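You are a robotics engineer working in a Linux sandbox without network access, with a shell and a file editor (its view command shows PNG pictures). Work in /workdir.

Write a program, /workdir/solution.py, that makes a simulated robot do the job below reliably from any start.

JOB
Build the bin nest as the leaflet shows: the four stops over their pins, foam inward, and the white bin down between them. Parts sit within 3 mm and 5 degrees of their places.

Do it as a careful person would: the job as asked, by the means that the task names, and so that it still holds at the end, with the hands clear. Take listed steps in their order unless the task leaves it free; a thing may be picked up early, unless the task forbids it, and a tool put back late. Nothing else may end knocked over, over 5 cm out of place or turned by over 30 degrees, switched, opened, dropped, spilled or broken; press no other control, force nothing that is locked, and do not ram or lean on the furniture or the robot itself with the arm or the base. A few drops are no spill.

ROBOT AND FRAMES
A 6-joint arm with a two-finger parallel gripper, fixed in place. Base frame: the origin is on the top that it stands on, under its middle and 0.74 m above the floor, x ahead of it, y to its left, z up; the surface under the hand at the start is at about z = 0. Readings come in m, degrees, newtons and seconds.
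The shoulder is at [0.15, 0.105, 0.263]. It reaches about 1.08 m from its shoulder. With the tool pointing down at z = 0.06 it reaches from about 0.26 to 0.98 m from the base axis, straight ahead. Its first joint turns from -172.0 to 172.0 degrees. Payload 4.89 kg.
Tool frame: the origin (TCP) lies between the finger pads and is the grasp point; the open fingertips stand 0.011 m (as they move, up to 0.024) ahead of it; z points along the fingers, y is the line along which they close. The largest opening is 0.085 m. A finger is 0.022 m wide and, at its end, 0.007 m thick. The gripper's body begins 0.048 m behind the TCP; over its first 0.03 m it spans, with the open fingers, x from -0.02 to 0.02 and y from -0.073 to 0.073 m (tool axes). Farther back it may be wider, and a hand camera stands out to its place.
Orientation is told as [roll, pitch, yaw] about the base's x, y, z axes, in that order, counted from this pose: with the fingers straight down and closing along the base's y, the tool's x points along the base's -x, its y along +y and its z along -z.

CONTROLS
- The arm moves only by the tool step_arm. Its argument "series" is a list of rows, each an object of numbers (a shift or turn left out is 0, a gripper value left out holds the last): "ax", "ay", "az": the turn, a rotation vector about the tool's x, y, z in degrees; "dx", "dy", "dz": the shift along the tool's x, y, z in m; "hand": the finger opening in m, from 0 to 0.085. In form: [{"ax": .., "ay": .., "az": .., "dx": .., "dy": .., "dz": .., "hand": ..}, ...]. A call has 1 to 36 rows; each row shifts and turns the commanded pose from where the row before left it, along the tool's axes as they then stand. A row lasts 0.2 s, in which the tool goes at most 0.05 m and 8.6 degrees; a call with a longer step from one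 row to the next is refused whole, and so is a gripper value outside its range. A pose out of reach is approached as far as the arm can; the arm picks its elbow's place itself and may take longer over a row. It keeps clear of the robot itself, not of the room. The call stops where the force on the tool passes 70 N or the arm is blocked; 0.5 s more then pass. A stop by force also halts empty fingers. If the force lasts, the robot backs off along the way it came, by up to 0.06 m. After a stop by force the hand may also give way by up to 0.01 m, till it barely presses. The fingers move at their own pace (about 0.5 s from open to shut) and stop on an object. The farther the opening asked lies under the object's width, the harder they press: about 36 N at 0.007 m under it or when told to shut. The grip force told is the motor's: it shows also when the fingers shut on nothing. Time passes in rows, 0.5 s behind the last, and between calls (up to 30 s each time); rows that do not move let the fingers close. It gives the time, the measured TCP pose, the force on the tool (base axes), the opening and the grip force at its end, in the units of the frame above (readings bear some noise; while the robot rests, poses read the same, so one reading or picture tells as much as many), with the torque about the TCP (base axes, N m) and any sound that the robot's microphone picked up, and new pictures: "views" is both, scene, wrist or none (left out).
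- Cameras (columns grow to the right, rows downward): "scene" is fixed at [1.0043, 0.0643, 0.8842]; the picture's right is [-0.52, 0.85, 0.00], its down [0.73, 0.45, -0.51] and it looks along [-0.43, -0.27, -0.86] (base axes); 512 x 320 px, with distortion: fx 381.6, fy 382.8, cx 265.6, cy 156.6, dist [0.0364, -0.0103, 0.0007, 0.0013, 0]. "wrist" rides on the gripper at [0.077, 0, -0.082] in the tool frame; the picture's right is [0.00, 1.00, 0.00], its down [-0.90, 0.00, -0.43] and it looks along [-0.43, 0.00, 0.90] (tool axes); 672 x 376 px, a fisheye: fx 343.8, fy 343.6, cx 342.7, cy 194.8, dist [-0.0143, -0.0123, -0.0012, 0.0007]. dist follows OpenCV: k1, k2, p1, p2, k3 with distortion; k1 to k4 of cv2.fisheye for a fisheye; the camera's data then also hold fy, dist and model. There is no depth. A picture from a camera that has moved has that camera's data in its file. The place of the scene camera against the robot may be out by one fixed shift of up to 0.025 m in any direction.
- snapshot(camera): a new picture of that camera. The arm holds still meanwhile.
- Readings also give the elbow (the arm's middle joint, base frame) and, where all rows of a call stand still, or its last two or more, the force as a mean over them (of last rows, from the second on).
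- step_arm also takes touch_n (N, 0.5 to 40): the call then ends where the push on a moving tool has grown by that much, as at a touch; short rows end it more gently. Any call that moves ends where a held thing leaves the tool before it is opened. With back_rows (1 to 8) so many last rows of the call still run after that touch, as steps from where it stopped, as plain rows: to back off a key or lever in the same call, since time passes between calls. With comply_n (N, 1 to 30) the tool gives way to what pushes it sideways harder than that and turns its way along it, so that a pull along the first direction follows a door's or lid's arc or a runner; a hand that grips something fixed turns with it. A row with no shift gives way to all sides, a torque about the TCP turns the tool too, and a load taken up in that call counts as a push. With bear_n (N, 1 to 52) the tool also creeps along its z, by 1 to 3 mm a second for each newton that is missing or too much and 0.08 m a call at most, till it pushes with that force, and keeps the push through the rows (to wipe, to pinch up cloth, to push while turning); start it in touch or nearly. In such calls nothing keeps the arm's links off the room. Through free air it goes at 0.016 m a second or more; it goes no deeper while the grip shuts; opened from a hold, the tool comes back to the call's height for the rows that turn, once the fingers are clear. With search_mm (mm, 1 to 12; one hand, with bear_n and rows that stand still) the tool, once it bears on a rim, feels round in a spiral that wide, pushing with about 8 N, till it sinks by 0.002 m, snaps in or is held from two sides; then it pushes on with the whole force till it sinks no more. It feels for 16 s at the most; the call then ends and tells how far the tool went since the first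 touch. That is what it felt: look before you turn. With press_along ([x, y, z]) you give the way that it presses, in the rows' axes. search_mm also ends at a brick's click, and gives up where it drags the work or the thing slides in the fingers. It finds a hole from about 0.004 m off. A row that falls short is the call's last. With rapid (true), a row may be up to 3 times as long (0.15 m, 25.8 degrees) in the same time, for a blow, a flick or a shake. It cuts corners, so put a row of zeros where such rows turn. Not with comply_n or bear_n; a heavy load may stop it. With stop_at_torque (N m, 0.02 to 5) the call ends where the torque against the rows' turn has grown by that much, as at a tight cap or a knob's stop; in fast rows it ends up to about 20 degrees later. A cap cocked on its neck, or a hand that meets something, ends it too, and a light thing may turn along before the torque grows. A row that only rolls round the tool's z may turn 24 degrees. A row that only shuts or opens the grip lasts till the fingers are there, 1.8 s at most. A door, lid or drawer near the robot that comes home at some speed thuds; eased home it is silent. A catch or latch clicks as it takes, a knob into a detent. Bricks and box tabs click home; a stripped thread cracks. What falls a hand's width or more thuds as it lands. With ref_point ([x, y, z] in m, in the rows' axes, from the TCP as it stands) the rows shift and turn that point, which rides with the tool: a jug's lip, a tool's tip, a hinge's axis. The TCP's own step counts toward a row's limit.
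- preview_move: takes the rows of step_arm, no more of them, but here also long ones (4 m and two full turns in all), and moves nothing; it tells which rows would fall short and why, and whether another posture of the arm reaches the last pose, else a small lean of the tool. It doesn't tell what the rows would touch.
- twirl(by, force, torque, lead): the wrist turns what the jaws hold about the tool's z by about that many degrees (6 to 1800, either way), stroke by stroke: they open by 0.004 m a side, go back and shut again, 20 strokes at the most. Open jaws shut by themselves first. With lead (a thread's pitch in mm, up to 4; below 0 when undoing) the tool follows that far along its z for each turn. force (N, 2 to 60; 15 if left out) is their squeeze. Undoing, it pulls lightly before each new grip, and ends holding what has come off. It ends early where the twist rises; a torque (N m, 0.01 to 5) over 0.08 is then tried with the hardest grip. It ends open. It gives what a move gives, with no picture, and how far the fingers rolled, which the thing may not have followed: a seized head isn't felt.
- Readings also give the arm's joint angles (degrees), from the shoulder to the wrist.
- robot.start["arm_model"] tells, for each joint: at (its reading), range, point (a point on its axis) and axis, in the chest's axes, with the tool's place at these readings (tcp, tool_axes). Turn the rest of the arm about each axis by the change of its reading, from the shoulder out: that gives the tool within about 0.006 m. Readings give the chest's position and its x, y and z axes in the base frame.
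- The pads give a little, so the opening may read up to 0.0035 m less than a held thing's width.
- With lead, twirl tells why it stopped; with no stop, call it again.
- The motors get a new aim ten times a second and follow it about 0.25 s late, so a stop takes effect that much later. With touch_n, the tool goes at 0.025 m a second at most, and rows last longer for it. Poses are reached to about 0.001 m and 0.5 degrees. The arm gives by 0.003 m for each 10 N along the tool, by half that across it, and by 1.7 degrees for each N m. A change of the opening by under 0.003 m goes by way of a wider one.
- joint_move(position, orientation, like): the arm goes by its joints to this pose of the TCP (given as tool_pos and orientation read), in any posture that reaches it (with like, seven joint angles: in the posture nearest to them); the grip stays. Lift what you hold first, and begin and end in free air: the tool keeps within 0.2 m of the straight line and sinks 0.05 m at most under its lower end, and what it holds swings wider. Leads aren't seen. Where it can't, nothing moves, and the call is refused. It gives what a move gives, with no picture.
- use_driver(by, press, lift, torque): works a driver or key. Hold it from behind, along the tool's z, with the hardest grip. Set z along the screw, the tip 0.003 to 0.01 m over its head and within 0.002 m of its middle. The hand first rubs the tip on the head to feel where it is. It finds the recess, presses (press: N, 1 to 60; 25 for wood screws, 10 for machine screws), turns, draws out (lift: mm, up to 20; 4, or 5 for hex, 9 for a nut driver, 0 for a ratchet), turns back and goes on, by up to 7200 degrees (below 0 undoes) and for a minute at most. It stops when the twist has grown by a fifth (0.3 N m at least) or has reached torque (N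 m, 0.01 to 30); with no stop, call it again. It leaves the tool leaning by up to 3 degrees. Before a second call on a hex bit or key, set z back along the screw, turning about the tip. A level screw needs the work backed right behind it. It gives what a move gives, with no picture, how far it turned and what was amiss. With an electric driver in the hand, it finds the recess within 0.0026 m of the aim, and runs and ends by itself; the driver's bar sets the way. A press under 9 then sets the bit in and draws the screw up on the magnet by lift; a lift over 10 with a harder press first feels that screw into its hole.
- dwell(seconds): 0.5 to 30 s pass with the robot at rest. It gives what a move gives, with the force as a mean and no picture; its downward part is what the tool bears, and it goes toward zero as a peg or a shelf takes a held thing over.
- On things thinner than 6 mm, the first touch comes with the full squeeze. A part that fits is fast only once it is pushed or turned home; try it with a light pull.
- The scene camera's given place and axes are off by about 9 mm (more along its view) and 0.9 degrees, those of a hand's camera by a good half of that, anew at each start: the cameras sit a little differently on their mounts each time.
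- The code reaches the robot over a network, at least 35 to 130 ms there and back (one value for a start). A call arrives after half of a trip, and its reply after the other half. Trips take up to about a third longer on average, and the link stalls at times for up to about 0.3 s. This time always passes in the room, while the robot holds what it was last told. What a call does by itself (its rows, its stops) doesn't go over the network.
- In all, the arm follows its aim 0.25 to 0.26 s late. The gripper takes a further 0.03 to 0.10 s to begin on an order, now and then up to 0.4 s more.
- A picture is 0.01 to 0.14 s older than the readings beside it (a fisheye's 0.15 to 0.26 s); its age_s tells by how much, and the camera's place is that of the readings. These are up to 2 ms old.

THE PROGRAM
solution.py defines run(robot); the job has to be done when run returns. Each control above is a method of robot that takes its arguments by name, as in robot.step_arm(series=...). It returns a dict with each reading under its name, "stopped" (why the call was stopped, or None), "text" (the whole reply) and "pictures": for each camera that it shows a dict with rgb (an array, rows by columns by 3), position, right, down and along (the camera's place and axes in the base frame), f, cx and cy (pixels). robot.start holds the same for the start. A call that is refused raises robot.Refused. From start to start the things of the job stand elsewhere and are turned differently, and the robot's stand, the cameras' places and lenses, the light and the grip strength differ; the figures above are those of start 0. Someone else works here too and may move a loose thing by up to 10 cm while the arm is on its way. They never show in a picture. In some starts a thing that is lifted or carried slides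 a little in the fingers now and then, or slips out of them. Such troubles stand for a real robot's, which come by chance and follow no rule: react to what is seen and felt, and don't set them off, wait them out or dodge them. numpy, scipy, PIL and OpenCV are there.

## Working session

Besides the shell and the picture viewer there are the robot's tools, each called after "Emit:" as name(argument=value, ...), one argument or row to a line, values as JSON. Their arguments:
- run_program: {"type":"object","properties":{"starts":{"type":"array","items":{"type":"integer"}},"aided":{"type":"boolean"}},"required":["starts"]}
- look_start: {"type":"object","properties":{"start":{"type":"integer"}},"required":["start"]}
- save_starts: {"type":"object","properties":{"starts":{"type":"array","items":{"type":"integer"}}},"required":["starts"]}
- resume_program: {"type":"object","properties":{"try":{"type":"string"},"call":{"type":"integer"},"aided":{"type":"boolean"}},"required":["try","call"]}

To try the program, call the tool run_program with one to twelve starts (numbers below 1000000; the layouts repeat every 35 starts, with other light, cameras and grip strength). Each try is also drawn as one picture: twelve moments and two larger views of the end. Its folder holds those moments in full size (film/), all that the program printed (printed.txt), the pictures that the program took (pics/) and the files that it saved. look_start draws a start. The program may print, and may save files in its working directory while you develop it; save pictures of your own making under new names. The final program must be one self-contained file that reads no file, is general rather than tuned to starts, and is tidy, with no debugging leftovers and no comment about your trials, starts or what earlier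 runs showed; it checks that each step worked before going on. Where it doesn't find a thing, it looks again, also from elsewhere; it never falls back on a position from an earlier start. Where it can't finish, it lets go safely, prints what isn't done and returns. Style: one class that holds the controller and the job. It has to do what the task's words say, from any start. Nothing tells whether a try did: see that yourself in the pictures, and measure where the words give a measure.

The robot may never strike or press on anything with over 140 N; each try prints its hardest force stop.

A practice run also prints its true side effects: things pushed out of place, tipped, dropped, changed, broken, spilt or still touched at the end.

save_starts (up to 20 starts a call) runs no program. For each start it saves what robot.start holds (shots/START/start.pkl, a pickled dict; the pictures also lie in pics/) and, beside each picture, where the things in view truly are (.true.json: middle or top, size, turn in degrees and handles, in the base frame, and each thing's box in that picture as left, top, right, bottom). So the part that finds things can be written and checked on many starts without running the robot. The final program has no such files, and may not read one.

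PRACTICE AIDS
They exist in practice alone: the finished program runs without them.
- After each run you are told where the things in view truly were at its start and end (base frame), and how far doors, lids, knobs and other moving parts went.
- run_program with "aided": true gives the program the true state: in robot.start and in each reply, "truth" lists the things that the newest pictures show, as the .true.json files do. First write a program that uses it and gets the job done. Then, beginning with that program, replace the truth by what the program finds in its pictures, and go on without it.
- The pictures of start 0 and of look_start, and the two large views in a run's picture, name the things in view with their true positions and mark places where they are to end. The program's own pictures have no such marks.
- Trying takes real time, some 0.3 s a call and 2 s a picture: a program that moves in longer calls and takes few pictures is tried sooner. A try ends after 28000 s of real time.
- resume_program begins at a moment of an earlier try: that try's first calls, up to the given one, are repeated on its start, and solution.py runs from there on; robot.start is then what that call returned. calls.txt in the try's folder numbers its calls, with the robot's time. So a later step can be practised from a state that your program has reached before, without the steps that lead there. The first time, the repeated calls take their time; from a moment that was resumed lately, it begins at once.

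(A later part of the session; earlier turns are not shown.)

```bash
cd /workdir && cat src/b_vision.py
```

```text
# ---------------------------------------------------------------- pictures

def camera_pose(picture):
    pose = shift(*picture['position'])
    axes = np.array([picture['right'], picture['down'], picture['along']]).T
    pose[:3, :3] = Rotation.from_matrix(axes).as_matrix()
    return pose


def make_view(picture, pose, fingers=()):
    """A picture taken from this camera pose, with maps of its colours and of where it is usable."""
    view = SimpleNamespace(pose=pose, focal=np.array([picture['f'], picture.get('fy', picture['f'])]),
                           centre=np.array([picture['cx'], picture['cy']]),
                           dist=np.array(picture.get('dist', np.zeros(5)), float),
                           fisheye=picture.get('model') == 'fisheye', edge_maps=None)
    rgb = cv2.GaussianBlur(np.asarray(picture['rgb'], np.float32), (0, 0), 0.7)
    view.tone, view.light = np.sqrt(rgb + 8), rgb.mean(2)

    rows, columns = np.indices(view.light.shape)
    usable = np.zeros(view.light.shape, np.uint8)
    usable[3:-3, 3:-3] = 1
    if view.fisheye:
        usable[np.hypot(columns - view.centre[0], rows - view.centre[1]) > 0.95 * view.focal[0]] = 0
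    for solid in fingers:
        cv2.fillConvexPoly(usable, cv2.convexHull(project(view, solid.corners).astype(np.int32)), 0)
    view.usable = usable.astype(np.float32)

    soft = cv2.GaussianBlur(rgb, (0, 0), 0.8)
    greenness = (soft[..., 1] - (soft[..., 0] + soft[..., 2]) / 2) / (soft.sum(2) + 30)
    bench = (greenness > 0.05) & (usable > 0)
    if bench.mean() > 0.02:
        typical, level = np.median(greenness[bench]), np.percentile(view.light[bench], 60)
    else:
        typical, level = 0.08, np.median(view.light)
    view.level = view.light / max(level, 1)
    green = ramp(greenness / typical, 0.4, 0.7) * ramp(view.level, 0.25, 0.4)
    dark = 1 - ramp(view.level, 0.36, 0.52)
    bare = (1 - green) * (1 - dark)
    white = bare * ramp(view.level, 1.1, 1.35)
    view.maps = dict(green=green, dark=dark, bare=bare, white=white, dull=1 - white,
                     grey=bare * (1 - ramp(view.level, 1.35, 1.6)))
    view.grain = np.median(norm(np.diff(view.tone, axis=1), axis=2))
    return view


def project(view, points):
    local = (points - view.pose[:3, 3]) @ view.pose[:3, :3]
    k = view.dist
    if view.fisheye:
        radius = np.hypot(local[..., 0], local[..., 1]) + 1e-12
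        angle = np.minimum(np.arctan2(radius, local[..., 2]), 1.6)
        bent = angle * np.polyval([k[3], k[2], k[1], k[0], 1], angle * angle)
        flat = local[..., :2] * (bent / radius)[..., None]
    else:
        x, y = np.moveaxis(np.clip(local[..., :2] / np.maximum(local[..., 2:], 1e-6), -1.2, 1.2), -1, 0)
        square = x * x + y * y
        scale = np.polyval([k[4], k[1], k[0], 1], square)
        flat = np.stack([x * scale + 2 * k[2] * x * y + k[3] * (square + 2 * x * x),
                         y * scale + 2 * k[3] * x * y + k[2] * (square + 2 * y * y)], -1)
    return flat * view.focal + view.centre


def ground(view, pixels, z):
    """Where the rays through these pixels of the hand camera come down to this height."""
    flat = (np.asarray(pixels, float) - view.centre) / view.focal
    bent = norm(flat, axis=-1, keepdims=True) + 1e-12
    angle = bent
    for _ in range(5):
        angle = bent / np.polyval([*view.dist[3::-1], 1], angle * angle)
    rays = np.concatenate([flat / bent * np.sin(angle), np.cos(angle)], -1) @ view.pose[:3, :3].T
    return view.pose[:3, 3] + rays * (z - view.pose[2, 3]) / np.minimum(rays[..., 2:], -0.01)


def sample(image, pixels):
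    """The image's values at these pixels; 0 outside."""
    if not pixels.size:
        return np.zeros(pixels.shape[:-1] + image.shape[2:])
    flat = pixels.reshape(-1, pixels.shape[-2], 2).astype(np.float32)
    values = cv2.remap(image.astype(np.float32, copy=False), flat, None, cv2.INTER_LINEAR)
    return values.reshape(pixels.shape[:-1] + image.shape[2:])


def in_view(view, points, solids=()):
    return (sample(view.usable, project(view, points)) > 0.99) & ~hidden(points, view.pose[:3, 3], solids)


def blank_out(view, solids):
    """Marks those parts of a view of the bench as unusable that the solids fill."""
    height, width = view.usable.shape
    pixels = np.mgrid[1.5:width:4, 1.5:height:4].T
    covered = hidden(ground(view, pixels.reshape(-1, 2), 0.015), view.pose[:3, 3], solids).reshape(pixels.shape[:2])
    view.usable *= cv2.resize(np.float32(~covered), (width, height), interpolation=cv2.INTER_NEAREST)


def scan(views, probes, middle, span, cell, yaws):
    """Searches a square of the bench for the probes' colours. Gives the best pose and its score (at most 1)."""
    pad = int(max(norm(points[:, :2], axis=1).max() for _, _, points in probes) / cell) + 2
    half = int(span / cell)
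    steps = np.arange(-half - pad, half + pad + 1) * cell
    xs, ys = np.meshgrid(middle[0] + steps, middle[1] + steps, indexing='ij')
    layers = []
    for colour, weight, points in probes:
        total, seen = 0, 0
        for view in views:
            pixels = project(view, np.stack([xs, ys, np.full_like(xs, points[0, 2])], -1))
            usable = sample(view.usable, pixels)
            total, seen = total + usable * (2 * sample(view.maps[colour], pixels) - 1), seen + usable
        layers.append(total / np.maximum(seen, 1) * weight / len(points))
    best, size = (None, -np.inf), 2 * half + 1
    for yaw in yaws:
        score = np.zeros((size, size), np.float32)
        for layer, (_, _, points) in zip(layers, probes):
            for i, j in np.round(placed(turn(z=yaw), points)[:, :2] / cell).astype(int) + pad:
                score += layer[i:i + size, j:j + size]
        score = cv2.GaussianBlur(score, (3, 3), 0.6)
        i, j = np.unravel_index(score.argmax(), score.shape)
        if score[i, j] > best[1]:
            best = shift(xs[i + pad, j + pad], ys[i + pad, j + pad]) @ turn(z=yaw), score[i, j]
    return best[0], best[1] / sum(weight for _, weight, _ in probes)


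def pixel_rates(view, points):
    """The points' pixels, and how these move with a shift of the points (points x 2 x 3)."""
    pixels = project(view, points[:, None] + np.vstack([np.zeros(3), 1e-4 * np.eye(3)]))
    return pixels[:, 0], (pixels[:, 1:] - pixels[:, :1]).transpose(0, 2, 1) / 1e-4


def trace(view, thing, pose):
    """The thing's edge points that the view shows: their places, pixels, pixel rates and normals."""
    points = placed(pose, thing.points)
    shown = ~hidden(thing.points, placed(inv(pose), view.pose[:3, 3]), thing.solids)
    shown &= sample(view.usable, project(view, points)) > 0.99
    pixels, rates = pixel_rates(view, points[shown])
    runs = np.einsum('nij,nj->ni', rates, thing.directions[shown] @ pose[:3, :3].T)
    lengths = norm(runs, axis=1)
    keep = lengths > 0.35 * norm(rates[:, 0], axis=1)
    normals = np.c_[-runs[:, 1], runs[:, 0]] / np.maximum(lengths, 1e-9)[:, None]
    return points[shown][keep], pixels[keep], rates[keep], normals[keep]


def edge_strength(view, slope):
    return ramp(slope, 0.04 + 1.5 * view.grain, 0.22 + 3 * view.grain)


def edge_offsets(view, pixels, normals, reach):
    """How far along its normal the likeliest edge lies from each pixel, and how clear it is (0 to 1)."""
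    steps = np.arange(-reach - 1, reach + 1.01, 0.25)
    sideways = np.c_[normals[:, 1], -normals[:, 0]]
    profiles = sum(sample(view.tone, (pixels + side * sideways)[:, None] + normals[:, None] * steps[:, None])
                   for side in (-1, 0, 1)) / 3
    slopes = norm(profiles[:, 6:] - profiles[:, :-6], axis=2) / 1.5
    steps = steps[4:-4]
    before, here, after = slopes[:, :-2], slopes[:, 1:-1], slopes[:, 2:]
    peaks = np.where((here >= before) & (here > after), np.sqrt(here) * np.exp(-1.2 * (steps / reach) ** 2), 0)
    at = np.arange(len(pixels)), peaks.argmax(1)
    fraction = (before[at] - after[at]) / np.minimum(before[at] - 2 * here[at] + after[at], -1e-9) / 2
    offsets = steps[at[1]] + 0.25 * np.clip(fraction, -1, 1)
    return offsets, edge_strength(view, here[at]) * (peaks[at] > 0)


def refine(views, thing, pose, leeway, axes=np.eye(3), pivot=np.zeros(3), reaches=(6, 4, 3, 2, 1.5, 1.5)):
    """Fits a pose to the pictures' edges.

    leeway: the likely error along (m) and about (degrees) the three axes; pivot is in the thing's frame.
    """
    spread = np.r_[leeway[:3], np.radians(leeway[3:])]
    moved = np.zeros(6)
    for reach in reaches:
        centre, rows, misses, strengths = placed(pose, pivot), [], [], []
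        for view in views:
            points, pixels, rates, normals = trace(view, thing, pose)
            if len(points):
                offsets, strength = edge_offsets(view, pixels, normals, reach)
                pull = np.einsum('ni,nij->nj', normals, rates)
                rows.append(np.c_[pull @ axes, np.cross(points - centre, pull) @ axes] * spread)
                misses.append(offsets)
                strengths.append(strength)
        if not rows:
            break
        rows, misses, strengths = np.vstack(rows), np.concatenate(misses), np.concatenate(strengths)
        step = np.zeros(6)
        for _ in range(4):
            weights = strengths / (1 + ((misses - rows @ step) / (0.35 * reach)) ** 2) / reach ** 2
            step = np.linalg.solve(rows.T * weights @ rows + np.eye(6), rows.T * weights @ misses - moved)
        moved += step
        step = step * spread
        pose = shift(*axes @ step[:3]) @ about(centre, turn(*np.degrees(axes @ step[3:]))) @ pose
    return pose


def colour_scores(view, thing, pose, offsets):
    """How well the thing's colours show (0 to 1) when its pose is shifted by each offset."""
    scores, eye = [], placed(inv(pose), view.pose[:3, 3])
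    for colour, facing, points in thing.patches:
        if facing is None or pose[2, :3] @ facing > 0.6:
            pixels, rates = pixel_rates(view, placed(pose, points[~hidden(points, eye, thing.solids)]))
            pixels = pixels + np.einsum('nij,mj->mni', rates, offsets)
            usable = sample(view.usable, pixels)
            scores.append(((sample(view.maps[colour], pixels) * usable).sum(1) + 0.5) / (usable.sum(1) + 1))
    return np.mean(scores, axis=0) if scores else np.ones(len(offsets))


def quality(views, thing, pose):
    """How well the pictures bear a pose out, from 0 to 1."""
    matched, shown = 0.0, 10.0
    for view in views:
        _, pixels, _, normals = trace(view, thing, pose)
        if len(pixels):
            offsets, strength = edge_offsets(view, pixels, normals, 2.5)
            colours = colour_scores(view, thing, pose, np.zeros((1, 3)))[0]
            matched += colours * (strength * np.exp(-(offsets / 1.2) ** 2)).sum()
            shown += len(pixels)
    return matched / shown


def edge_maps(view):
    """For eight directions, a map of how near a clear edge across that direction is."""
    if view.edge_maps is None:
        dx, dy = (cv2.Sobel(view.tone, cv2.CV_32F, *order) / 8 for order in ((1, 0), (0, 1)))
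        total, maps = np.sqrt((dx * dx + dy * dy).sum(2)), []
        for angle in np.arange(8) * np.pi / 8:
            c, s = float(np.cos(angle)), float(np.sin(angle))
            slope = norm(c * dx + s * dy, axis=2)
            beside = [cv2.warpAffine(slope, np.array([[1, 0, k * c], [0, 1, k * s]]), slope.shape[::-1])
                      for k in (-1, 1)]
            edges = edge_strength(view, slope) * (slope > 0.92 * total) * (slope >= np.maximum(*beside))
            edges = cv2.dilate((edges * view.usable).astype(np.float32), np.ones((3, 3), np.uint8))
            maps.append(np.minimum(1.3 * cv2.GaussianBlur(edges, (0, 0), 1.3), 1))
        view.edge_maps = np.array(maps)
    return view.edge_maps


def shortlist(view, thing, poses, offsets, count):
    """Tries each pose at each offset against one picture, and gives the most promising ones."""
    maps, found = edge_maps(view), []
    for pose in poses:
        _, pixels, rates, normals = trace(view, thing, pose)
        ways = np.round(np.arctan2(normals[:, 1], normals[:, 0]) * 8 / np.pi).astype(int) % 8
        columns, rows = np.round(pixels.T[..., None] + rates.transpose(1, 0, 2) @ offsets.T).astype(int)
        edges = maps[ways[:, None], rows.clip(0, maps.shape[1] - 1), columns.clip(0, maps.shape[2] - 1)]
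        scores = edges.sum(0) / (len(ways) + 20) * colour_scores(view, thing, pose, offsets)
        found.append((scores.max(), shift(*offsets[scores.argmax()]) @ pose))
    return [pose for _, pose in sorted(found, key=lambda entry: -entry[0])[:count]]


def best_of(views, thing, poses, leeway, **options):
    """Refines each pose, and gives the best one with its quality."""
    fits = [refine(views, thing, pose, leeway, **options) for pose in poses]
    return max(((pose, quality(views, thing, pose)) for pose in fits), key=lambda fit: fit[1])


FIXED_LEVEL = (0.01, 0.01, 0, 0, 0, 10)
LYING_FLAT = (0.01, 0.01, 0.0007, 1, 1, 10)
LYING_ANYHOW = (0.01, 0.01, 0.008, 12, 12, 12)


def foam_spots(view):
    """The places (at a standing stop's foam height) of dark patches that are about as large as its foam."""
    spots = []
    for threshold in (0.42, 0.32, 0.22, 0.52):
        mask = ((view.level < threshold) & (view.usable > 0)).astype(np.uint8)
        mask = cv2.morphologyEx(mask, cv2.MORPH_OPEN, np.ones((5, 5), np.uint8))
        _, _, stats, middles = cv2.connectedComponentsWithStats(mask)
        for (_, _, width, height, area), middle in zip(stats[1:], middles[1:]):
            spot = ground(view, middle, FOAM_MIDDLE[2])
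            pixel = norm(spot - view.pose[:3, 3]) / view.focal[0]
            fits = 2.2e-4 < area * pixel ** 2 < 2e-3 and max(width, height) * pixel < 0.062
            if fits and all(norm(spot - other) > 0.014 for other in spots):
                spots.append(spot)
    return spots


def laid_flat(thing, pose, floor, eye):
    """The pose in which a thing rests on the floor that, from the eye, looks most like this one."""
    middle = placed(pose, thing.middle)
    flat = np.eye(4)
    down = pose[:3, :3] @ thing.rests[rest_of(thing, pose)]
    flat[:3, :3] = Rotation.align_vectors([[0, 0, -1]], [down])[0].as_matrix()
    flat = about(middle, flat) @ pose
    ray = middle - eye
    return shift(*ray * (floor - placed(flat, thing.hull)[:, 2].min()) / min(ray[2], -0.02)) @ flat


def fit_lying(view, thing, poses, floor):
    """Refines poses of a thing that most likely lies flat on a floor at this height, but may lean on something."""
    flat = best_of([view], thing, [laid_flat(thing, pose, floor, view.pose[:3, 3]) for pose in poses], LYING_FLAT,
                   pivot=thing.middle)
    leaning = best_of([view], thing, poses, LYING_ANYHOW, pivot=thing.middle, reaches=(7, 6, 5, 4, 3, 2, 1.5))
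    possible = placed(leaning[0], thing.hull)[:, 2].min() > -0.002
    return leaning if possible and leaning[1] > flat[1] + 0.06 else flat


def fit_stop(view, spot, floor):
    """Finds how a stop lies whose foam shows at this spot, on a floor at this height."""
    pixel, poses = project(view, spot), []
    for rest in RESTS:
        pose = shift(z=floor) @ rest_pose(rest)
        x, y, _ = ground(view, pixel, placed(pose, FOAM_MIDDLE)[2])
        poses += [shift(x, y) @ turn(z=yaw) @ pose for yaw in range(0, 360, 10)]
    steps = np.arange(-0.009, 0.0091, 0.0015)
    return fit_lying(view, STOP, shortlist(view, STOP, poses, grid(steps, steps, (0,)), 8), floor)


def fit_plate(views, pose, leeway=LYING_FLAT):
    """Fits the plate's edges from a coarse pose, whose long side may be either one."""
    pose, score = best_of(views, PLATE, [pose, pose @ turn(z=90)], leeway, reaches=(12, 9, 6, 4, 3, 2, 1.5))
    return levelled(pose), score


def fit_bin(view, pose, floor):
    """Finds how the bin lies near this pose."""
    steps = np.arange(-0.021, 0.0211, 0.0015)
    poses = [shift(z=floor) @ pose @ turn(z=way + twist) for way in (0, 90) for twist in np.arange(-9, 9.1, 1.5)]
    return fit_lying(view, BIN, shortlist(view, BIN, poses, grid(steps, steps, (0,)), 5), floor)


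def fit_held(view, thing, tool, in_hand):
    """Finds a thing's pose in the hand: it may have slid along the pads or turned between them."""
    matt = SimpleNamespace(**{**vars(thing), 'patches': [patch for patch in thing.patches if patch[1] is None]})
    pinch = np.array([0, 0, 0.01])
    poses = [tool @ shift(z=slide) @ about(pinch, turn(y=pitch)) @ in_hand
             for slide, pitch in product((-0.012, 0, 0.012, 0.024), range(-30, 31, 2))]
    offsets = grid(np.linspace(-0.012, 0.012, 25), (0,), np.linspace(-0.006, 0.006, 13)) @ tool[:3, :3].T
    pose, score = best_of([view], matt, shortlist(view, matt, poses, offsets, 6) + [tool @ in_hand],
                          (0.003, 0.0005, 0.003, 1, 4, 1), axes=tool[:3, :3], pivot=placed(inv(in_hand), pinch))
    return inv(tool) @ pose, score


def pin_tip(view, pixel):
    """The middle of the bright tip of a pin near this pixel, or None."""
    column, row = np.round(pixel).astype(int)
    window = np.s_[max(row - 6, 0):row + 7, max(column - 6, 0):column + 7]
    patch = view.light[window]
    if patch.shape != (13, 13) or view.usable[window].min() < 1 or patch.max() < 1.12 * np.median(patch):
        return None
    weights = np.maximum(patch - (np.median(patch) + patch.max()) / 2, 0)
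    rows, columns = np.mgrid[-6:7, -6:7]
    return np.array([column + (weights * columns).sum() / weights.sum(), row + (weights * rows).sum() / weights.sum()])



def calibrate(sightings, mount, plate):
    """Fits the hand camera's mount and the plate's pose to sightings (view, pin tips, their pixels).

    Gives both, and how many of the tips they explain.
    """
    def poses(change):
        return mount @ shift(*change[:3]) @ turn(*change[3:6]), plate @ shift(*change[6:8]) @ turn(z=change[8])

    def misses(change):
        new_mount, new_plate = poses(change)
        for view, _, _ in sightings:
            view.pose = view.hand @ new_mount
        return np.vstack([project(view, placed(new_plate, tips)) - pixels for view, tips, pixels in sightings])

    spread = np.array([0.01] * 3 + [2] * 3 + [0.02, 0.02, 4])
    change = np.zeros(9)
    for loss, scale in (('soft_l1', 1), ('cauchy', 0.3)):
        change = least_squares(lambda x: np.r_[misses(x).ravel(), 0.2 * x / spread], change, x_scale=spread,
                               loss=loss, f_scale=scale).x
    return *poses(change), (norm(misses(change), axis=1) < 0.7).sum()


def sight_pins(view, plate):
    """The pins whose tips a view shows, as (view, tips on the plate, pixels), or None."""
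    pose = refine([view], PLATE, plate, (0.01, 0.01, 0.005, 1, 1, 3), reaches=(12, 9, 6, 4, 3, 2, 1.5))
    pixels = [pin_tip(view, pixel) for pixel in project(view, placed(pose, PIN_TIPS))]
    shown = [pixel is not None for pixel in pixels]
    return (view, PIN_TIPS[shown], np.array([pixel for pixel in pixels if pixel is not None])) if any(shown) else None


def fit_leaflet(views, pose):
    """Fits the leaflet to views of the hand camera, from a coarse pose."""
    yaw = heading(pose[:3, 0])
    pose = scan(views, LEAFLET_PROBES, pose[:2, 3], 0.05, 0.004, np.arange(yaw - 8, yaw + 8.1, 1))[0]
    return refine(views, LEAFLET, pose, FIXED_LEVEL, reaches=(12, 9, 6, 4, 3, 2))
```

```bash
cd /workdir && cat src/c_arm.py
```

```text
# ---------------------------------------------------------------- the arm and its grips

SHOULDER = np.array([0.06, 0, 0.263])
UPPER_ARM, FOREARM, SIDE_OFFSET, WRIST_LINK, HAND_LENGTH = 0.425, 0.392, 0.134, 0.1, 0.242
# The joints' limits with some room to spare: base, shoulder, elbow and the three of the wrist.
JOINT_RANGES = np.array([(-165, 165), (-90, 107), (6, 160), (-60, 268), (15, 165), (-173.5, 173.5)])
ROBOT_STAND = box(-0.22, 0.165, -0.21, 0.15, 0, 0.105)
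BENCH = box(-2, 2, -2, 2, -1, 0)


def fingertip(opening):
    """How far the fingertips stand ahead of the TCP."""
    return 0.024 - 0.013 * (opening / 0.085) ** 2.4


def finger_solids(opening):
    """The fingers and their links in the tool frame, as they stand in the hand camera's view."""
    inner, tip = opening / 2, fingertip(opening)
    parts = ((0.0115, 0.008, 0.0005, -0.045), (0.009, 0.017, -0.013, -0.045), (0.02, 0.028, -0.038, -0.08),
             (0.014, 0.056, -0.046, -0.08))
    return [box(-half, half, side * (inner - 0.0005), side * (inner + out), tip + back, tip + front)
            for half, out, front, back in parts for side in (-1, 1)]


def hand_balls(opening):
    """Balls (x, y, z, radius) in the tool frame that enclose the fingers, the hand and its camera."""
    inner, tip = opening / 2, fingertip(opening)
    both = np.array([-1, 1])
    groups = [(grid((-0.0075, 0, 0.0075), both * (inner + 0.0037), tip - np.arange(0.0035, 0.04, 0.007)), 0.0037),
              (grid((-0.004, 0.004), both * (inner + 0.010), tip - np.array([0.022, 0.032])), 0.007),
              (grid((-0.008, 0.008), both * (inner + 0.013), [tip - 0.049]), 0.012),
              (grid((0,), both * min(inner + 0.036, 0.058), (-0.045, -0.066)), 0.016),
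              (grid((0,), both * 0.026, (-0.068,)), 0.022),
              (grid((0,), (0,), (-0.09, -0.115, -0.145, -0.175)), 0.042),
              (grid((0,), (0,), (-0.21, -0.245, -0.27)), 0.055),
              (grid((0.055, 0.082), both * 0.01, (-0.09,)), 0.022),
              (grid((-0.045,), (0,), (-0.085, -0.105)), 0.022)]
    return np.vstack([np.c_[centres, np.full(len(centres), radius)] for centres, radius in groups])


def placed_balls(pose, balls):
    return np.c_[placed(pose, balls[:, :3]), balls[:, 3]]


def arm_plane(position, axis):
    """For the tool at this place, pointing along this axis: the arm's own frame and its wrist link's direction."""
    wrist = position - HAND_LENGTH * axis - SHOULDER
    swing = heading(wrist) - np.degrees(np.arcsin(min(SIDE_OFFSET / norm(wrist[:2]), 1)))
    frame = shift(*SHOULDER) @ turn(z=swing)
    link = np.cross(axis, frame[:3, 1])
    return frame, link / norm(link)


def rolled(position, axis, roll):
    """The tool pose at this place, pointing along this axis, with the last joint at this angle."""
    link = arm_plane(position, axis)[1]
    pose = shift(*position)
    pose[:3, :3] = np.c_[-link, np.cross(link, axis), axis]
    return pose @ turn(z=roll)


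def posture(tool):
    """How the arm stands for a tool pose: its joints, whether they are in range, and balls around its links."""
    position, axis = tool[:3, 3], tool[:3, 2]
    frame, link = arm_plane(position, axis)
    x, _, z = placed(inv(frame), position - HAND_LENGTH * axis - WRIST_LINK * link)
    bend = np.arccos(np.clip((x * x + z * z - UPPER_ARM ** 2 - FOREARM ** 2) / (2 * UPPER_ARM * FOREARM), -1, 1))
    lean = np.arctan2(x, z) - np.arctan2(FOREARM * np.sin(bend), UPPER_ARM + FOREARM * np.cos(bend))
    joints = np.degrees([np.arctan2(frame[1, 0], frame[0, 0]), lean, bend,
                         lean + bend + np.arctan2(link[2], link @ frame[:3, 0]), np.arccos(axis @ frame[:3, 1]),
                         np.arctan2(link @ tool[:3, 1], -link @ tool[:3, 0])])
    elbow = UPPER_ARM * np.array([np.sin(lean), 0, np.cos(lean)])
    side = np.array([0, SIDE_OFFSET, 0])
    centres = np.vstack([np.linspace(elbow / 2, elbow, 4) + side, np.linspace(elbow, (x, 0, z), 7),
                         np.linspace(side / 2, side, 2) + (x, 0, z)])
    return SimpleNamespace(bend=joints[2], roll=joints[5], balls=np.c_[placed(frame, centres), [0.06] * len(centres)],
                           in_range=((joints > JOINT_RANGES[:, 0]) & (joints < JOINT_RANGES[:, 1])).all())


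def sweep(start, goal, corners=()):
    """Poses from start to goal by way of these corners, in which the last joint never passes its end stop."""
    points = np.array([start[:3, 3], *corners, goal[:3, 3]])
    lengths = np.r_[0, np.cumsum(norm(np.diff(points, axis=0), axis=1) + 1e-9)]
    first, last = posture(start).roll, posture(goal).roll
    count = int(max(lengths[-1] / 0.018, abs(last - first) / 6, norm(goal[:3, 2] - start[:3, 2]) / 0.08)) + 1
    poses = []
    for t in np.arange(count + 1) / count:
        position = np.array([np.interp(t * lengths[-1], lengths, values) for values in points.T])
        axis = (1 - t) * start[:3, 2] + t * goal[:3, 2]
        poses.append(rolled(position, axis / norm(axis), (1 - t) * first + t * last))
    return poses, lengths[-1]


def tilt(pose):
    """The angle between a tool's fingers and straight down."""
    return np.degrees(np.arccos(np.clip(-pose[2, 2], -1, 1)))


def awkwardness(tool):
    """What speaks against a tool pose, in degrees of tilt; a camera that hangs low counts extra."""
    return tilt(tool) * (1 + tilt(tool) / 90) + 25 * max(-tool[2, 0], 0)


def grips(pinch, width, pitches, backs, cost, flip_cost):
    """The ways to close the fingers on a pinch (a pose with y across the part and z into it)."""
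    return [SimpleNamespace(pose=pinch @ turn(y=pitch) @ turn(z=180 * flip) @ shift(z=-back), width=width, back=back,
                            cost=cost + flip * flip_cost + 2000 * (back - backs[0]))
            for pitch, flip, back in product(pitches, (0, 1), backs)]


ALL_ROUND = np.arange(-180, 180, 7.5)
STOP.name, STOP.middle, STOP.key, STOP.entry = 'stop', FOAM_MIDDLE, STOP_HOLES.mean(0), PIN_TOP - PLATE_TOP
STOP.rests, BIN.rests = RESTS, {'upright': RESTS['upright']}
STOP.grips = (
    grips(shift(-0.010, 0, 0.0155) @ turn(x=180), STOP_WIDTH, ALL_ROUND, (0.0115, 0.0165, 0.0215), 0, 30)
    + grips(shift(-0.0154, 0, 0.020) @ turn(z=90) @ turn(x=180), 0.0265, ALL_ROUND, (0.0115, 0.018), 40, 0))
BIN.name, BIN.middle, BIN.key, BIN.entry = 'bin', np.array([0, 0, BIN_HEIGHT / 2]), np.zeros(3), 0.034
BIN.grips = [grip for way, across in ((0, BIN_WIDTH), (90, BIN_LENGTH), (180, BIN_WIDTH), (270, BIN_LENGTH))
             for grip in grips(turn(z=way) @ shift(0, (across - BIN_WALL) / 2, BIN_HEIGHT - 0.012) @ turn(x=180),
                               BIN_WALL, (0, -10, 10, -25, 25), (0.012,), 0, 0)]
BIN_SEATS = [shift(z=PLATE_TOP) @ turn(z=way) for way in (0, 180)]
# Ways to take a grip: (cost, spare opening, a small turn of the hand that the part follows as the fingers close).
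APPROACHES = sorted(((2 * norm(nudge) + cost, spare, nudge)
                     for cost, spare in ((0, 0.026), (9, 0.013))
                     for nudge in product((0, -5, 5, -10, 10), (0,), (0, -4, 4, -8, 8)) if norm(nudge) < 11),
                    key=lambda approach: approach[0])
```

```bash
cd /workdir && cat src/d_job.py src/z_dev.py
```

```text
# ---------------------------------------------------------------- the job

STANDOFF = 0.07  # how far back from a grip the hand takes its last look
CARRY_HEIGHT = 0.05  # low, but such that a stop that slips falls clear of the fingers
SLIDE = 0.025  # how far a thing can slide down the fingers and still be held
CLOSE = 0.32  # the farthest that the camera may be from a thing for an exact fit
LIKELY, SURE = 0.42, 0.52  # the quality of a fit that is worth a closer look, and of one that is beyond doubt


class BinNestBuilder:
    """Drives the arm and keeps a model of the bench. A step that doesn't work raises RuntimeError."""

    def __init__(self, robot):
        self.robot = robot
        self.tool = self.opening = None
        self.read(robot.start)
        camera = camera_pose(robot.start['pictures']['wrist'])
        self.mount = shift(*(camera[:3, 3] - self.tool[:3, 3]) @ camera[:3, :3])
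        self.plate = self.leaflet = None
        self.things = []
        self.held = self.in_hand = self.grip_width = self.source = None
        self.calibrated, self.disturbed, self.lost_at = False, False, []
        self.dice = np.random.default_rng(0)

    # ------------------------------------------------------------ moving

    def read(self, reply):
        self.tool = shift(*reply['tool_pos'])
        self.tool[:3, :3] = Rotation.from_euler('xyz', reply['orientation'], degrees=True).as_matrix()
        self.tool = self.tool @ FINGERS_DOWN
        self.opening = reply['opening']

    def step(self, rows, **options):
        """Runs rows on the arm, and checks that what was held is still there."""
        try:
            reply = self.robot.step_arm(series=rows, **options)
        except self.robot.Refused as refusal:
            raise RuntimeError(f'a move was refused: {refusal}') from refusal
        self.read(reply)
        if self.held:
            thing = self.held
            thing.pose = self.tool @ self.in_hand
            if self.opening < 0.4 * self.grip_width or 'left the tool' in (reply['stopped'] or ''):
                self.held, self.lost_at = None, [placed(thing.pose, thing.kind.middle)]
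                self.forget(thing)
                raise RuntimeError(f'the {thing.kind.name} slipped out of the fingers')
        return reply

    def follow(self, poses, opening=None, touch=None):
        """Moves through the poses, then sets the opening. With touch (N): goes gently, and tells if it touched."""
        stride = 0.004 if touch else 0.022 if self.held else 0.034
        path = [pose for a, b in zip([self.tool] + poses, poses) for pose in line(a, b, stride, 7)]
        for part in np.array_split(np.array(path), -(-len(path) // 30)):
            changes = [inv(a) @ b for a, b in zip([self.tool, *part], part)]
            rows = [dict(zip(('dx', 'dy', 'dz', 'ax', 'ay', 'az'), np.r_[change[:3, 3], turn_of(change)].tolist()))
                    for change in changes]
            stopped = self.step(rows, **({'touch_n': touch} if touch else {}))['stopped']
            if stopped and touch:
                return True
            off, angle = gap(self.tool, part[-1])
            if stopped or off > 0.015 or angle > 4:
                raise RuntimeError(f'the arm fell short: {stopped or "it did not follow"}')
        if opening is not None and abs(opening - self.opening) > 0.003:
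            self.step([{'hand': opening}])
        return False

    def settle(self, goal, tolerance, point=np.zeros(3)):
        """Corrects the arm's own error until this point of the tool stands over its place at the goal."""
        for _ in range(10):
            miss = placed(self.tool, point) - placed(goal, point)
            if norm(miss[:2]) < tolerance and abs(miss[2]) < 0.0012 and gap(self.tool, goal)[1] < 0.7:
                return
            self.follow([goal])

    def travel(self, goal, opening=None):
        """Goes to the goal clear of everything. What is held stays low and goes round things where it can."""
        balls, detours = hand_balls(self.opening), [()]
        margin, height = (SLIDE, CARRY_HEIGHT) if self.held else (0.015, BIN_HEIGHT + 0.02)
        solids = self.obstacles(margin, self.held) + swollen([BENCH], height)
        if self.held:
            hull = placed(self.in_hand, self.held.kind.hull)
            balls = np.vstack([balls, np.c_[hull, np.zeros(len(hull))]])
            height = (self.tool[2, 3] + goal[2, 3]) / 2
            detours += placed(self.plate, grid((-0.15, 0, 0.15), (-0.14, 0, 0.14), (height,)))[:, None].tolist()
        routes = []
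        for corners in detours:
            poses, length = sweep(self.tool, goal, corners)
            rise = rise_over(np.array([np.vstack([placed_balls(pose, balls), posture(pose).balls])
                                       for pose in poses]), solids)
            rise = np.max([rise, np.r_[rise[1:], 0], np.r_[0, rise[:-1]]], axis=0)
            rise = np.minimum(np.maximum.accumulate(rise), np.maximum.accumulate(rise[::-1])[::-1])
            poses = [shift(z=up) @ pose for up, pose in zip(rise, poses)]
            if all(posture(pose).in_range for pose in poses[1:]):
                routes.append((length + 6 * rise.max(), poses))
        if not routes:
            raise RuntimeError('there is no clear way to go')
        self.follow(min(routes, key=lambda route: route[0])[1] + [goal], opening)

    # ------------------------------------------------------------ the model of the bench

    def known(self, kind):
        return [thing for thing in self.things if thing.kind is kind]

    def count(self, kind, seated=False):
        return sum(thing.seated >= seated for thing in self.known(kind))

    def forget(self, thing):
        self.things = [other for other in self.things if other is not thing]

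    def seats(self, kind):
        return [self.plate @ seat for seat in (SEATS if kind is STOP else BIN_SEATS)]

    def floor(self, point):
        """The height of the bench or the plate under this point."""
        return PLATE_TOP if distance(placed(inv(self.plate), point * [1, 1, 0]), PLATE.solids) <= 0 else 0.0

    def solids_of(self, things, without=None):
        return [solid for thing in things if thing is not without
                for solid in placed_solids(thing.pose, thing.kind.solids)]

    def furniture(self):
        """What the arm always keeps well away from: its own stand, the leaflet and the room behind that."""
        behind = placed(inv(self.plate), self.leaflet[:3, 3])
        way = 90 * round(heading(behind) / 90)
        back = placed(turn(z=-way), behind)[0] + 0.11
        return ([ROBOT_STAND] + placed_solids(self.leaflet, LEAFLET.solids)
                + placed_solids(self.plate @ turn(z=way), [box(back, back + 1, -2, 2, 0, 2)]))

    def obstacles(self, margin, without=None):
        fixed = [BENCH] + placed_solids(self.plate, PLATE.solids + PIN_SOLIDS)
        return (swollen(self.furniture(), 0.012) + swollen(fixed, margin)
                + swollen(self.solids_of(self.things, without), margin + 0.002))

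    def is_free(self, tool, opening, solids, backs=(0, STANDOFF / 2, STANDOFF)):
        """Whether the arm reaches this pose and those behind it with ease, and touches nothing there."""
        balls = hand_balls(opening)
        for back in backs:
            pose = tool @ shift(z=-back)
            arm = posture(pose)
            if not arm.in_range or arm.bend < 22 or abs(arm.roll) > 172.5:
                return False
            if clearance(np.vstack([placed_balls(pose, balls), arm.balls]), solids) < 0:
                return False
        return True

    # ------------------------------------------------------------ seeing

    def picture(self):
        picture = self.step([{'dx': 0.0}] * 3, views='wrist')['pictures']['wrist']
        hand = camera_pose(picture)
        hand[:3, 3] = self.tool[:3, 3]
        view = make_view(picture, hand @ self.mount, placed_solids(self.tool, finger_solids(self.opening)))
        view.hand = hand
        return view

    def hover_over(self, point, height, roll=None, lean=0):
        """Takes the hand camera to where it looks at this point, if it can with the last joint near this roll."""
        roll = posture(self.tool).roll if roll is None else roll
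        solids, options = self.obstacles(0.02), []
        for yaw, pitch in product(range(0, 360, 15), (lean, 20, -20, -40)):
            pose = shift(*point) @ turn(z=yaw) @ FINGERS_DOWN @ turn(y=pitch) @ shift(0.33 * height - 0.04, 0, -height)
            options.append((abs(posture(pose).roll - roll) + 8 * abs(pitch - lean), pose))
        for _, pose in sorted(options, key=lambda option: option[0]):
            if self.is_free(pose, 0.085, solids, backs=(0,)):
                return self.travel(pose, 0.085)
        raise RuntimeError('the camera cannot get there')

    def look(self):
        view = self.picture()
        self.update(view)
        return view

    def update(self, view):
        """Checks the things that a view should show, and adds those that are new in it."""
        blank_out(view, swollen(self.furniture()[:-1], 0.003))
        if not self.count(BIN, seated=True):
            self.update_bin(view)
        blank_out(view, swollen(self.solids_of(bin for bin in self.known(BIN) if bin.reach < np.inf), 0.002))
        self.update_stops(view)

    def refit(self, view, thing, within):
        """A known thing's pose and its quality in a new view, or None if the view can't tell."""
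        middle = placed(thing.pose, thing.kind.middle)
        shown = in_view(view, placed(thing.pose, thing.kind.hull), self.solids_of(self.things, thing)).mean()
        if shown > 0.55 and norm(middle - view.pose[:3, 3]) < within:
            return fit_lying(view, thing.kind, [thing.pose], self.floor(middle))
        return None

    def update_bin(self, view):
        """The bin stays in the model, as something to keep clear of, until it is seen elsewhere."""
        known = self.known(BIN)
        fit = self.refit(view, known[0], 0.5) if known else None
        if fit and fit[1] < SURE:
            known[0].reach = np.inf
        if not known or known[0].reach == np.inf and not (fit and fit[1] >= SURE):
            pose, score = scan([view], BIN_PROBES, view.pose[:2, 3], 0.4, 0.004, range(0, 90, 4))
            fit = fit_bin(view, pose, self.floor(pose[:3, 3])) if score > 0.35 else None
        if fit:
            self.add(BIN, *fit, view, instead_of=known[0] if known else None)

    def update_stops(self, view):
        for thing in self.known(STOP):
            fit = None if thing.seated else self.refit(view, thing, np.clip(thing.reach, CLOSE, 0.45))
            if fit:
                self.forget(thing)
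                if fit[1] >= SURE:
                    self.add(STOP, *fit, view)
        for spot in foam_spots(view):
            known = [ground(view, project(view, placed(thing.pose, FOAM_MIDDLE)), spot[2])
                     for thing in self.known(STOP)]
            if norm(spot - view.pose[:3, 3]) < 0.47 and all(norm(spot - place) > 0.024 for place in known):
                self.add(STOP, *fit_stop(view, spot, self.floor(spot)), view)

    def add(self, kind, pose, score, view, instead_of=None):
        """Takes a fit into the model if the view bears it out and the thing can be there."""
        hull, middle = placed(pose, kind.hull), placed(pose, kind.middle)
        taken = distance(middle, self.solids_of(self.things, instead_of)) < 0.006
        sunk = distance(hull, [BENCH] + placed_solids(self.plate, PLATE.solids)).min() < -0.005
        if score < LIKELY or taken or sunk or in_view(view, hull).mean() < 0.45:
            return
        reach = norm(middle - view.pose[:3, 3]) if score >= SURE else np.inf
        seated = reach < CLOSE and any(norm((pose - seat)[:2, 3]) < 0.0023 and abs((pose - seat)[2, 3]) < 0.003
                                       and gap(pose, seat)[1] < 4 for seat in self.seats(kind))
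        self.forget(instead_of)
        self.things.append(SimpleNamespace(kind=kind, pose=pose, view=view, reach=reach, seated=seated))

    def look_again(self, thing):
        """Gives the thing as a new picture shows it."""
        view, middle = self.look(), placed(thing.pose, thing.kind.middle)
        for other in self.things:
            same = other.kind is thing.kind and norm(placed(other.pose, other.kind.middle) - middle) < 0.025
            if same and other.view is view:
                return other
        self.forget(thing)
        self.lost_at = [middle]
        raise RuntimeError(f'the {thing.kind.name} is not where it was')

    def look_closely(self, thing):
        try:
            roll = posture(self.tool).roll + self.dice.uniform(-30, 30)
            self.hover_over(placed(thing.pose, thing.kind.middle), 0.12, roll)
        except RuntimeError:
            self.forget(thing)
            raise
        return self.look_again(thing)

    def find_fixtures(self):
        """Finds the plate and the leaflet roughly, in the scene camera."""
        picture = self.robot.start['pictures']['scene']
        self.follow([shift(z=max(0.33 - self.tool[2, 3], 0)) @ self.tool])
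        for attempt in range(4):
            view = make_view(picture, camera_pose(picture))
            self.plate, plate_score = scan([view], PLATE_PROBES, (0.2, 0), 0.9, 0.008, range(0, 180, 5))
            self.leaflet, leaflet_score = scan([view], LEAFLET_PROBES, self.plate[:2, 3], 0.55, 0.008, range(0, 360, 4))
            if plate_score > 0.7 and leaflet_score > 0.4:
                return
            outward = (self.tool[:3, 3] - SHOULDER) * [1, 1, 0]
            aside = outward * (0.3 / norm(outward) - 1) + [0, 0, 0.04]
            self.follow([shift(*aside) @ self.tool])
            picture = self.step([{'dx': 0.0}] * 3, views='scene')['pictures']['scene']
        raise RuntimeError('the plate and the leaflet are not to be seen')

    def circle_plate(self, view):
        """Finds the plate in a view from above, then takes views of it from four sides."""
        rough, score = scan([view], PLATE_PROBES, self.plate[:2, 3], 0.14, 0.004, range(0, 180, 3))
        if score < 0.55:
            raise RuntimeError('the hand camera does not find the plate')
        if not self.calibrated:
            self.leaflet = shift(*(rough - self.plate)[:3, 3]) @ self.leaflet
        self.plate = fit_plate([view], rough)[0]
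        views, side = [], np.sign(posture(self.tool).roll) or 1
        for x, roll, lean in ((0.1, 135, 0), (-0.1, 45, 18), (0.1, -45, 18), (-0.1, -135, 0)):
            self.hover_over(placed(self.plate, np.array([x, 0, PLATE_TOP])), 0.17, side * roll, lean)
            views.append(self.picture())
        return views

    def measure_fixtures(self):
        """Measures the plate by its pins, which also tells how the hand camera sits, and then the leaflet."""
        over = self.plate[:3, 3] + 0.06 * self.tool[:3, 0] - self.tool[:3, 3]
        self.follow([shift(*over[:2]) @ self.tool])
        first = self.picture()
< truncated lines 284-319 >
...       continue
            self.look()
        self.lost_at = []

    # ------------------------------------------------------------ handling

    def targets(self, thing):
        """Where a thing may go next, as (cost, pose, entry depth): its seat, or a spot on the way to standing."""
        kind, rest = thing.kind, rest_of(thing.kind, thing.pose)
        others = [solid for other in self.things
                  for solid in swollen(self.solids_of([other], thing), -0.003 if other.seated else 0.003)]
        targets = [(0, seat, kind.entry) for seat in self.seats(kind) if rest == 'upright']
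        if kind is STOP:
            spots = [(0, 0), *product((-0.088, 0.088), (-0.08, 0.08))]
            rests = ((100, NEXT_REST.get(rest, rest)), (400, rest))
            for (x, y), (cost, way) in product(spots, rests):
                pose = shift(z=PLATE_TOP) @ rest_pose(way)
                targets += [(cost, self.plate @ shift(x, y) @ turn(z=yaw) @ pose, 0) for yaw in range(0, 360, 20)]
        return [(cost + 20 * gap(pose, thing.pose)[0], pose, entry) for cost, pose, entry in targets
                if distance(placed(pose, np.vstack([kind.hull, kind.middle])), others).min() > 0]

    def plan(self, thing):
        """Chooses a grip and a target such that the hand fits at both ends."""
        solids = self.obstacles(0.002, thing)
        with_thing = solids + swollen(self.solids_of([thing]), 0.001)
        targets, roll, best = self.targets(thing), posture(self.tool).roll, None
        least = min([cost for cost, _, _ in targets], default=0)
        options = [(grip.cost + awkwardness(thing.pose @ grip.pose), grip) for grip in thing.kind.grips
                   if tilt(thing.pose @ grip.pose) < 70]
        for grip_cost, grip in sorted(options, key=lambda option: option[0]):
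            if best and grip_cost + least > best.cost:
                break
            for approach_cost, spare, nudge in APPROACHES:
                tool = thing.pose @ grip.pose @ about((0, 0, grip.back), turn(*nudge))
                if self.is_free(tool, grip.width + spare, with_thing) and self.is_free(tool, grip.width, solids, (0,)):
                    break
            else:
                continue
            grasp_roll = posture(tool).roll
            ends = [(cost + awkwardness(pose @ grip.pose) + 0.03 * abs(posture(pose @ grip.pose).roll - grasp_roll),
                     pose, entry) for cost, pose, entry in targets if tilt(pose @ grip.pose) < 70]
            for end_cost, pose, entry in sorted(ends, key=lambda end: end[0]):
                cost = grip_cost + approach_cost + 0.03 * abs(grasp_roll - roll) + end_cost
                if best and cost > best.cost:
                    break
                if self.is_free(pose @ grip.pose, grip.width + 0.01, solids):
                    best = SimpleNamespace(cost=cost, grip=grip, tool=tool, opening=grip.width + spare,
                                           target=pose, entry=entry)
        if not best:
            thing.reach = np.inf
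            raise RuntimeError(f'the hand finds no way to take the {thing.kind.name}')
        return best

    def approach(self, thing):
        """Brings the hand before the thing, till a new picture leaves the plan as it is. Gives both."""
        plan = self.plan(thing)
        for _ in range(4):
            self.travel(plan.tool @ shift(z=-STANDOFF), plan.opening)
            thing = self.look_again(thing)
            plan = self.plan(thing)
            off, angle = gap(self.tool, plan.tool @ shift(z=-STANDOFF))
            if off < 0.015 and angle < 12:
                return thing, plan
        raise RuntimeError(f'the pictures of the {thing.kind.name} disagree')

    def grasp(self, thing, plan):
        self.disturbed = True
        self.follow([plan.tool @ shift(z=-0.045)], plan.opening)
        self.settle(plan.tool @ shift(z=-0.045), 0.001)
        if self.follow([plan.tool], touch=6):
            thing.reach = np.inf
            raise RuntimeError(f'the fingers met something on their way to the {thing.kind.name}')
        self.settle(plan.tool, 0.001)
        self.step([{'hand': 0.0}])
        if abs(self.opening - plan.grip.width) > 0.004:
            thing.reach = np.inf
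            self.step([{'hand': plan.opening}])
            raise RuntimeError(f'the fingers did not close on the {thing.kind.name}')
        self.held, self.source = thing, thing.pose
        self.in_hand, self.grip_width = inv(plan.grip.pose), plan.grip.width
        self.follow([shift(z=0.018) @ self.tool])

    def measure_held(self):
        """Brings the held thing's pose in the hand up to date. Gives the view past it."""
        view = self.picture()
        in_hand, score = fit_held(view, self.held.kind, self.tool, self.in_hand)
        if score > LIKELY:
            self.in_hand, self.held.pose = in_hand, self.tool @ in_hand
        blank_out(view, swollen(self.solids_of(self.things), 0.003))
        return view

    def plate_has_moved(self, view, tolerance):
        plate, score = fit_plate([view], self.plate, FIXED_LEVEL)
        return score < 0.3 or norm(placed(plate, PIN_TIPS) - placed(self.plate, PIN_TIPS), axis=1).max() > tolerance

    def lower(self, goal, force):
        """Lowers the held thing, anew if it lands off its middle. Tells whether it went all the way down."""
        key = placed(self.in_hand, self.held.kind.key)
        for attempt in range(5):
            if attempt:
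                self.follow([shift(z=0.002) @ goal])
            self.follow([shift(z=-0.004) @ goal], touch=force)
            miss = placed(self.tool, key) - placed(goal, key)
            if miss[2] > 0.005 or norm(miss[:2]) < 0.001:
                break
        return miss[2] < 0.005

    def set_down(self, target, entry):
        """Carries the held thing to the target and lowers it until it is felt to be all the way down."""
        self.measure_held()
        self.travel(shift(z=max(entry + SLIDE, CARRY_HEIGHT - PLATE_TOP)) @ target @ inv(self.in_hand))
        for attempt in range(5):
            view = self.measure_held()
            if entry and self.plate_has_moved(view, 0.004):
                raise RuntimeError('the plate is not where it was')
            goal = shift(*self.dice.uniform(-1, 1, 2) * 0.0003 * attempt) @ target @ inv(self.in_hand)
            above = shift(z=entry + 0.003) @ goal
            if not self.is_free(goal, self.opening, self.obstacles(-0.001, self.held), backs=(0,)):
                break
            if self.follow([shift(z=0.012) @ above, above], touch=6):
                self.follow([shift(z=0.012) @ self.tool])
                continue
            self.settle(above, 0.0004 if entry else 0.002, placed(self.in_hand, self.held.kind.key))
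            if self.lower(goal, 10 if entry else 4):
                return self.release()
            self.follow([shift(z=0.012) @ above])
        raise RuntimeError(f'the {self.held.kind.name} does not go down into its place')

    def release(self):
        thing, self.held = self.held, None
        thing.reach = np.inf
        self.step([{'hand': self.grip_width + 0.012}])
        self.follow([self.tool @ shift(z=-STANDOFF)])

    def let_go(self):
        """Puts what is held back where it came from, or else gently down where it is."""
        try:
            self.set_down(self.source, 0)
        except RuntimeError:
            if self.held:
                self.follow([shift(z=-self.held.pose[2, 3] - 0.03) @ self.tool], touch=4)
                self.release()

    def recover(self):
        """After a setback: empties the hand and takes it up."""
        try:
            if self.held:
                self.let_go()
            if self.tool[2, 3] < 0.12:
                self.follow([self.tool @ shift(z=-0.05)])
        except RuntimeError as setback:
            print(f'Setback: {setback}.')

    # ------------------------------------------------------------ the steps of the leaflet

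    def install_one(self, kind):
        """Takes a loose thing of this kind one step on."""
        loose = [thing for thing in self.known(kind) if not thing.seated]
        if not loose:
            raise RuntimeError(f'no loose {kind.name} is to be seen')
        thing = min(loose, key=lambda thing: gap(thing.pose, self.tool)[0] + self.dice.uniform(0, 0.3))
        if thing.reach > CLOSE:
            thing = self.look_closely(thing)
        if not thing.seated:
            thing, plan = self.approach(thing)
        if not thing.seated:
            self.grasp(thing, plan)
            self.set_down(plan.target, plan.entry)

    def undone(self):
        stops = self.count(STOP, seated=True)
        parts = [f'only {stops} of the four stops are on their pins'] if stops < 4 else []
        return parts + ([] if self.count(BIN, seated=True) else ['the bin is not in the nest'])

    def build(self):
        for _ in range(60):
            try:
                if not self.calibrated:
                    self.find_fixtures()
                    self.measure_fixtures()
                elif self.disturbed:
                    self.inspect()
                elif self.undone():
                    self.search()
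                    if self.undone():
                        self.install_one(STOP if self.count(STOP, seated=True) < 4 else BIN)
                else:
                    print('The bin nest is built.')
                    return
            except RuntimeError as setback:
                print(f'Setback: {setback}.')
                self.recover()
        print(f'Not done: {" and ".join(self.undone()) or "the last check"}.')


def run(robot):
    BinNestBuilder(robot).build()


# ================= development logging only
import pickle, time, traceback, functools
LOG = []
_print = print
DETAIL = []
def print(*a):
    text = ' '.join(str(x) for x in a); DETAIL.append(text)
    if not text.startswith((' ', 'CAL', 'FIX')) or 'STOPPED' in text: _print(text[:200] if 'Traceback' not in text else text)
def _p(T):
    return '(%.4f %.4f %.4f yaw %.1f tilt %.1f)' % (*T[:3, 3], heading(T[:3, 0]), np.degrees(np.arccos(min(1, abs(T[2, 2])))))
def _true(self, kind, pose):
    c = placed(pose, np.array([0, 0, 0.017 if kind is STOP else 0.033]))
    ts = [t for t in (getattr(self, 'truth', None) or []) if kind.name in t['name']]
    if not ts: return ''
    t = min(ts, key=lambda t: norm(c - t['centre']))
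    e = (c - t['centre']) * 1000
    sym = 360 if kind is STOP else 180
    return 'ERR %.1f %.1f %.1f yaw %.1f (true tilt %s)' % (*e, (heading(pose[:3, 0]) - t['yaw'] + sym / 2) % sym - sym / 2, t.get('tilt'))
def _wrap(name, after=None, before=None):
    f = getattr(BinNestBuilder, name)
    def g(self, *a, **k):
        if before: before(self, *a, **k)
        t = time.process_time(); r = f(self, *a, **k); self.dt = time.process_time() - t
        if after: after(self, r, *a, **k)
        return r
    setattr(BinNestBuilder, name, g)
def _read(self, r, reply):
    self.reply = reply; self.calls = getattr(self, 'calls', -1) + 1
    if reply.get('pictures'): self.truth = reply.get('truth')
    if reply.get('stopped') and 'as much as was asked' not in reply['stopped']: print('   STOPPED', self.calls, reply['stopped'], reply['contact_force'])
def _pic(self, view):
    view.n = len(LOG)
    LOG.append(dict(call=self.calls, pic=self.reply['pictures']['wrist'], tool=self.tool, opening=self.opening, truth=self.truth, hand=view.hand, mount=self.mount,
                    plate=self.plate, leaflet=self.leaflet, held=self.held and self.held.kind.name, in_hand=self.in_hand,
                    things=[(t.kind.name, t.pose, t.seated, t.reach) for t in self.things]))
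    print(' pic %d call %d t=%.0f tool %s' % (view.n, self.calls, self.reply['time_s'], _p(self.tool)))
def _add(self, r, kind, pose, score, view, instead_of=None):
    ok = self.things and self.things[-1].pose is pose
    keep, self.truth = self.truth, LOG[view.n]['truth']
    print('    %s %s pic %d q%.2f d%.2f %s %s %s %s' % ('add' if ok else 'rej', kind.name, view.n, score, norm(pose[:3, 3] - view.pose[:3, 3]), rest_of(kind, pose), _p(pose), 'SEATED' if ok and self.things[-1].seated else '', _true(self, kind, pose)))
    self.truth = keep
_wrap('read', _read); _wrap('picture', _pic); _wrap('add', _add)
_wrap('plan', lambda self, p, thing: print('  plan cost %.0f grip %.0f w%.4f back %.4f open %.3f tool %s roll %.0f -> %s entry %.3f [%.1fs]' % (p.cost, p.grip.cost, p.grip.width, p.grip.back, p.opening, _p(p.tool), posture(p.tool).roll, _p(p.target), p.entry, self.dt)))
_wrap('measure_fixtures', lambda self, r: print('FIX plate', _p(self.plate), '%.2f' % heading(self.plate[:3, 0]), 'leaflet', _p(self.leaflet), 'mount', (self.mount[:3, 3] * 1000).round(2), turn_of(self.mount).round(2)))
_wrap('grasp', lambda self, r, *a: print('  grasped call %d opening %.4f' % (self.calls, self.opening)))
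_wrap('release', lambda self, r: print('  released call %d' % self.calls))
def _settle(self, r, goal, tol, point=np.zeros(3)):
    if tol < 0.001: print('  settle %d calls miss %s ang %.2f' % (self.calls - self.c0, ((placed(self.tool, point) - placed(goal, point)) * 1000).round(2), gap(self.tool, goal)[1]))
_wrap('settle', _settle, lambda self, *a: setattr(self, 'c0', self.calls))
def _follow(self, r, poses, opening=None, touch=None):
    if touch and (r or self.held): print('  TOUCH' if r else '  NOTOUCH', 'call', self.calls, 'off', ((self.tool - poses[-1])[:3, 3] * 1000).round(1), self.reply['contact_force'])
_wrap('follow', _follow)
_fit_held, _calibrate, _fit_plate = fit_held, calibrate, fit_plate
def fit_plate(views, pose, *a):
    p, q = _fit_plate(views, pose, *a)
    print('    plate n%d q%.2f %s change %.1f mm %.2f' % (len(views), q, _p(p), gap(p, pose)[0] * 1000, gap(p, pose)[1]))
    return p, q
def fit_held(view, thing, tool, in_hand):
    new, score = _fit_held(view, thing, tool, in_hand)
    print('    held q%.2f moved %s turn %s %s' % (score, ((placed(new, thing.key) - placed(in_hand, thing.key)) * 1000).round(2), turn_of(new @ inv(in_hand)).round(1), _true(CUR[0], thing, tool @ new)))
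    return new, score
def calibrate(sightings, mount, plate):
    m, p, n = _calibrate(sightings, mount, plate)
    e = np.concatenate([norm(project(v, placed(p, t)) - px, axis=1) for v, t, px in sightings])
    print('CAL tips', [len(s[1]) for s in sightings], 'ok', n, 'median %.2f' % np.median(e))
    return m, p, n
CUR = []
def run(robot):
    b = BinNestBuilder(robot); CUR[:] = [b]; LOG.clear(); DETAIL.clear(); t = time.process_time()
    try:
        globals().get('prelude', lambda b: None)(b)
        b.build()
    except Exception:
        print(traceback.format_exc())
    print('END calls %d pics %d t=%.0f cpu %.0f' % (b.calls, len(LOG), b.reply['time_s'], time.process_time() - t))
    for l in LOG: l['pic'] = {k: v for k, v in l['pic'].items() if k != 'rgb'}
    pickle.dump(LOG, open('log.pkl', 'wb')); open('detail.txt', 'w').write('\n'.join(DETAIL) + '\n')
```

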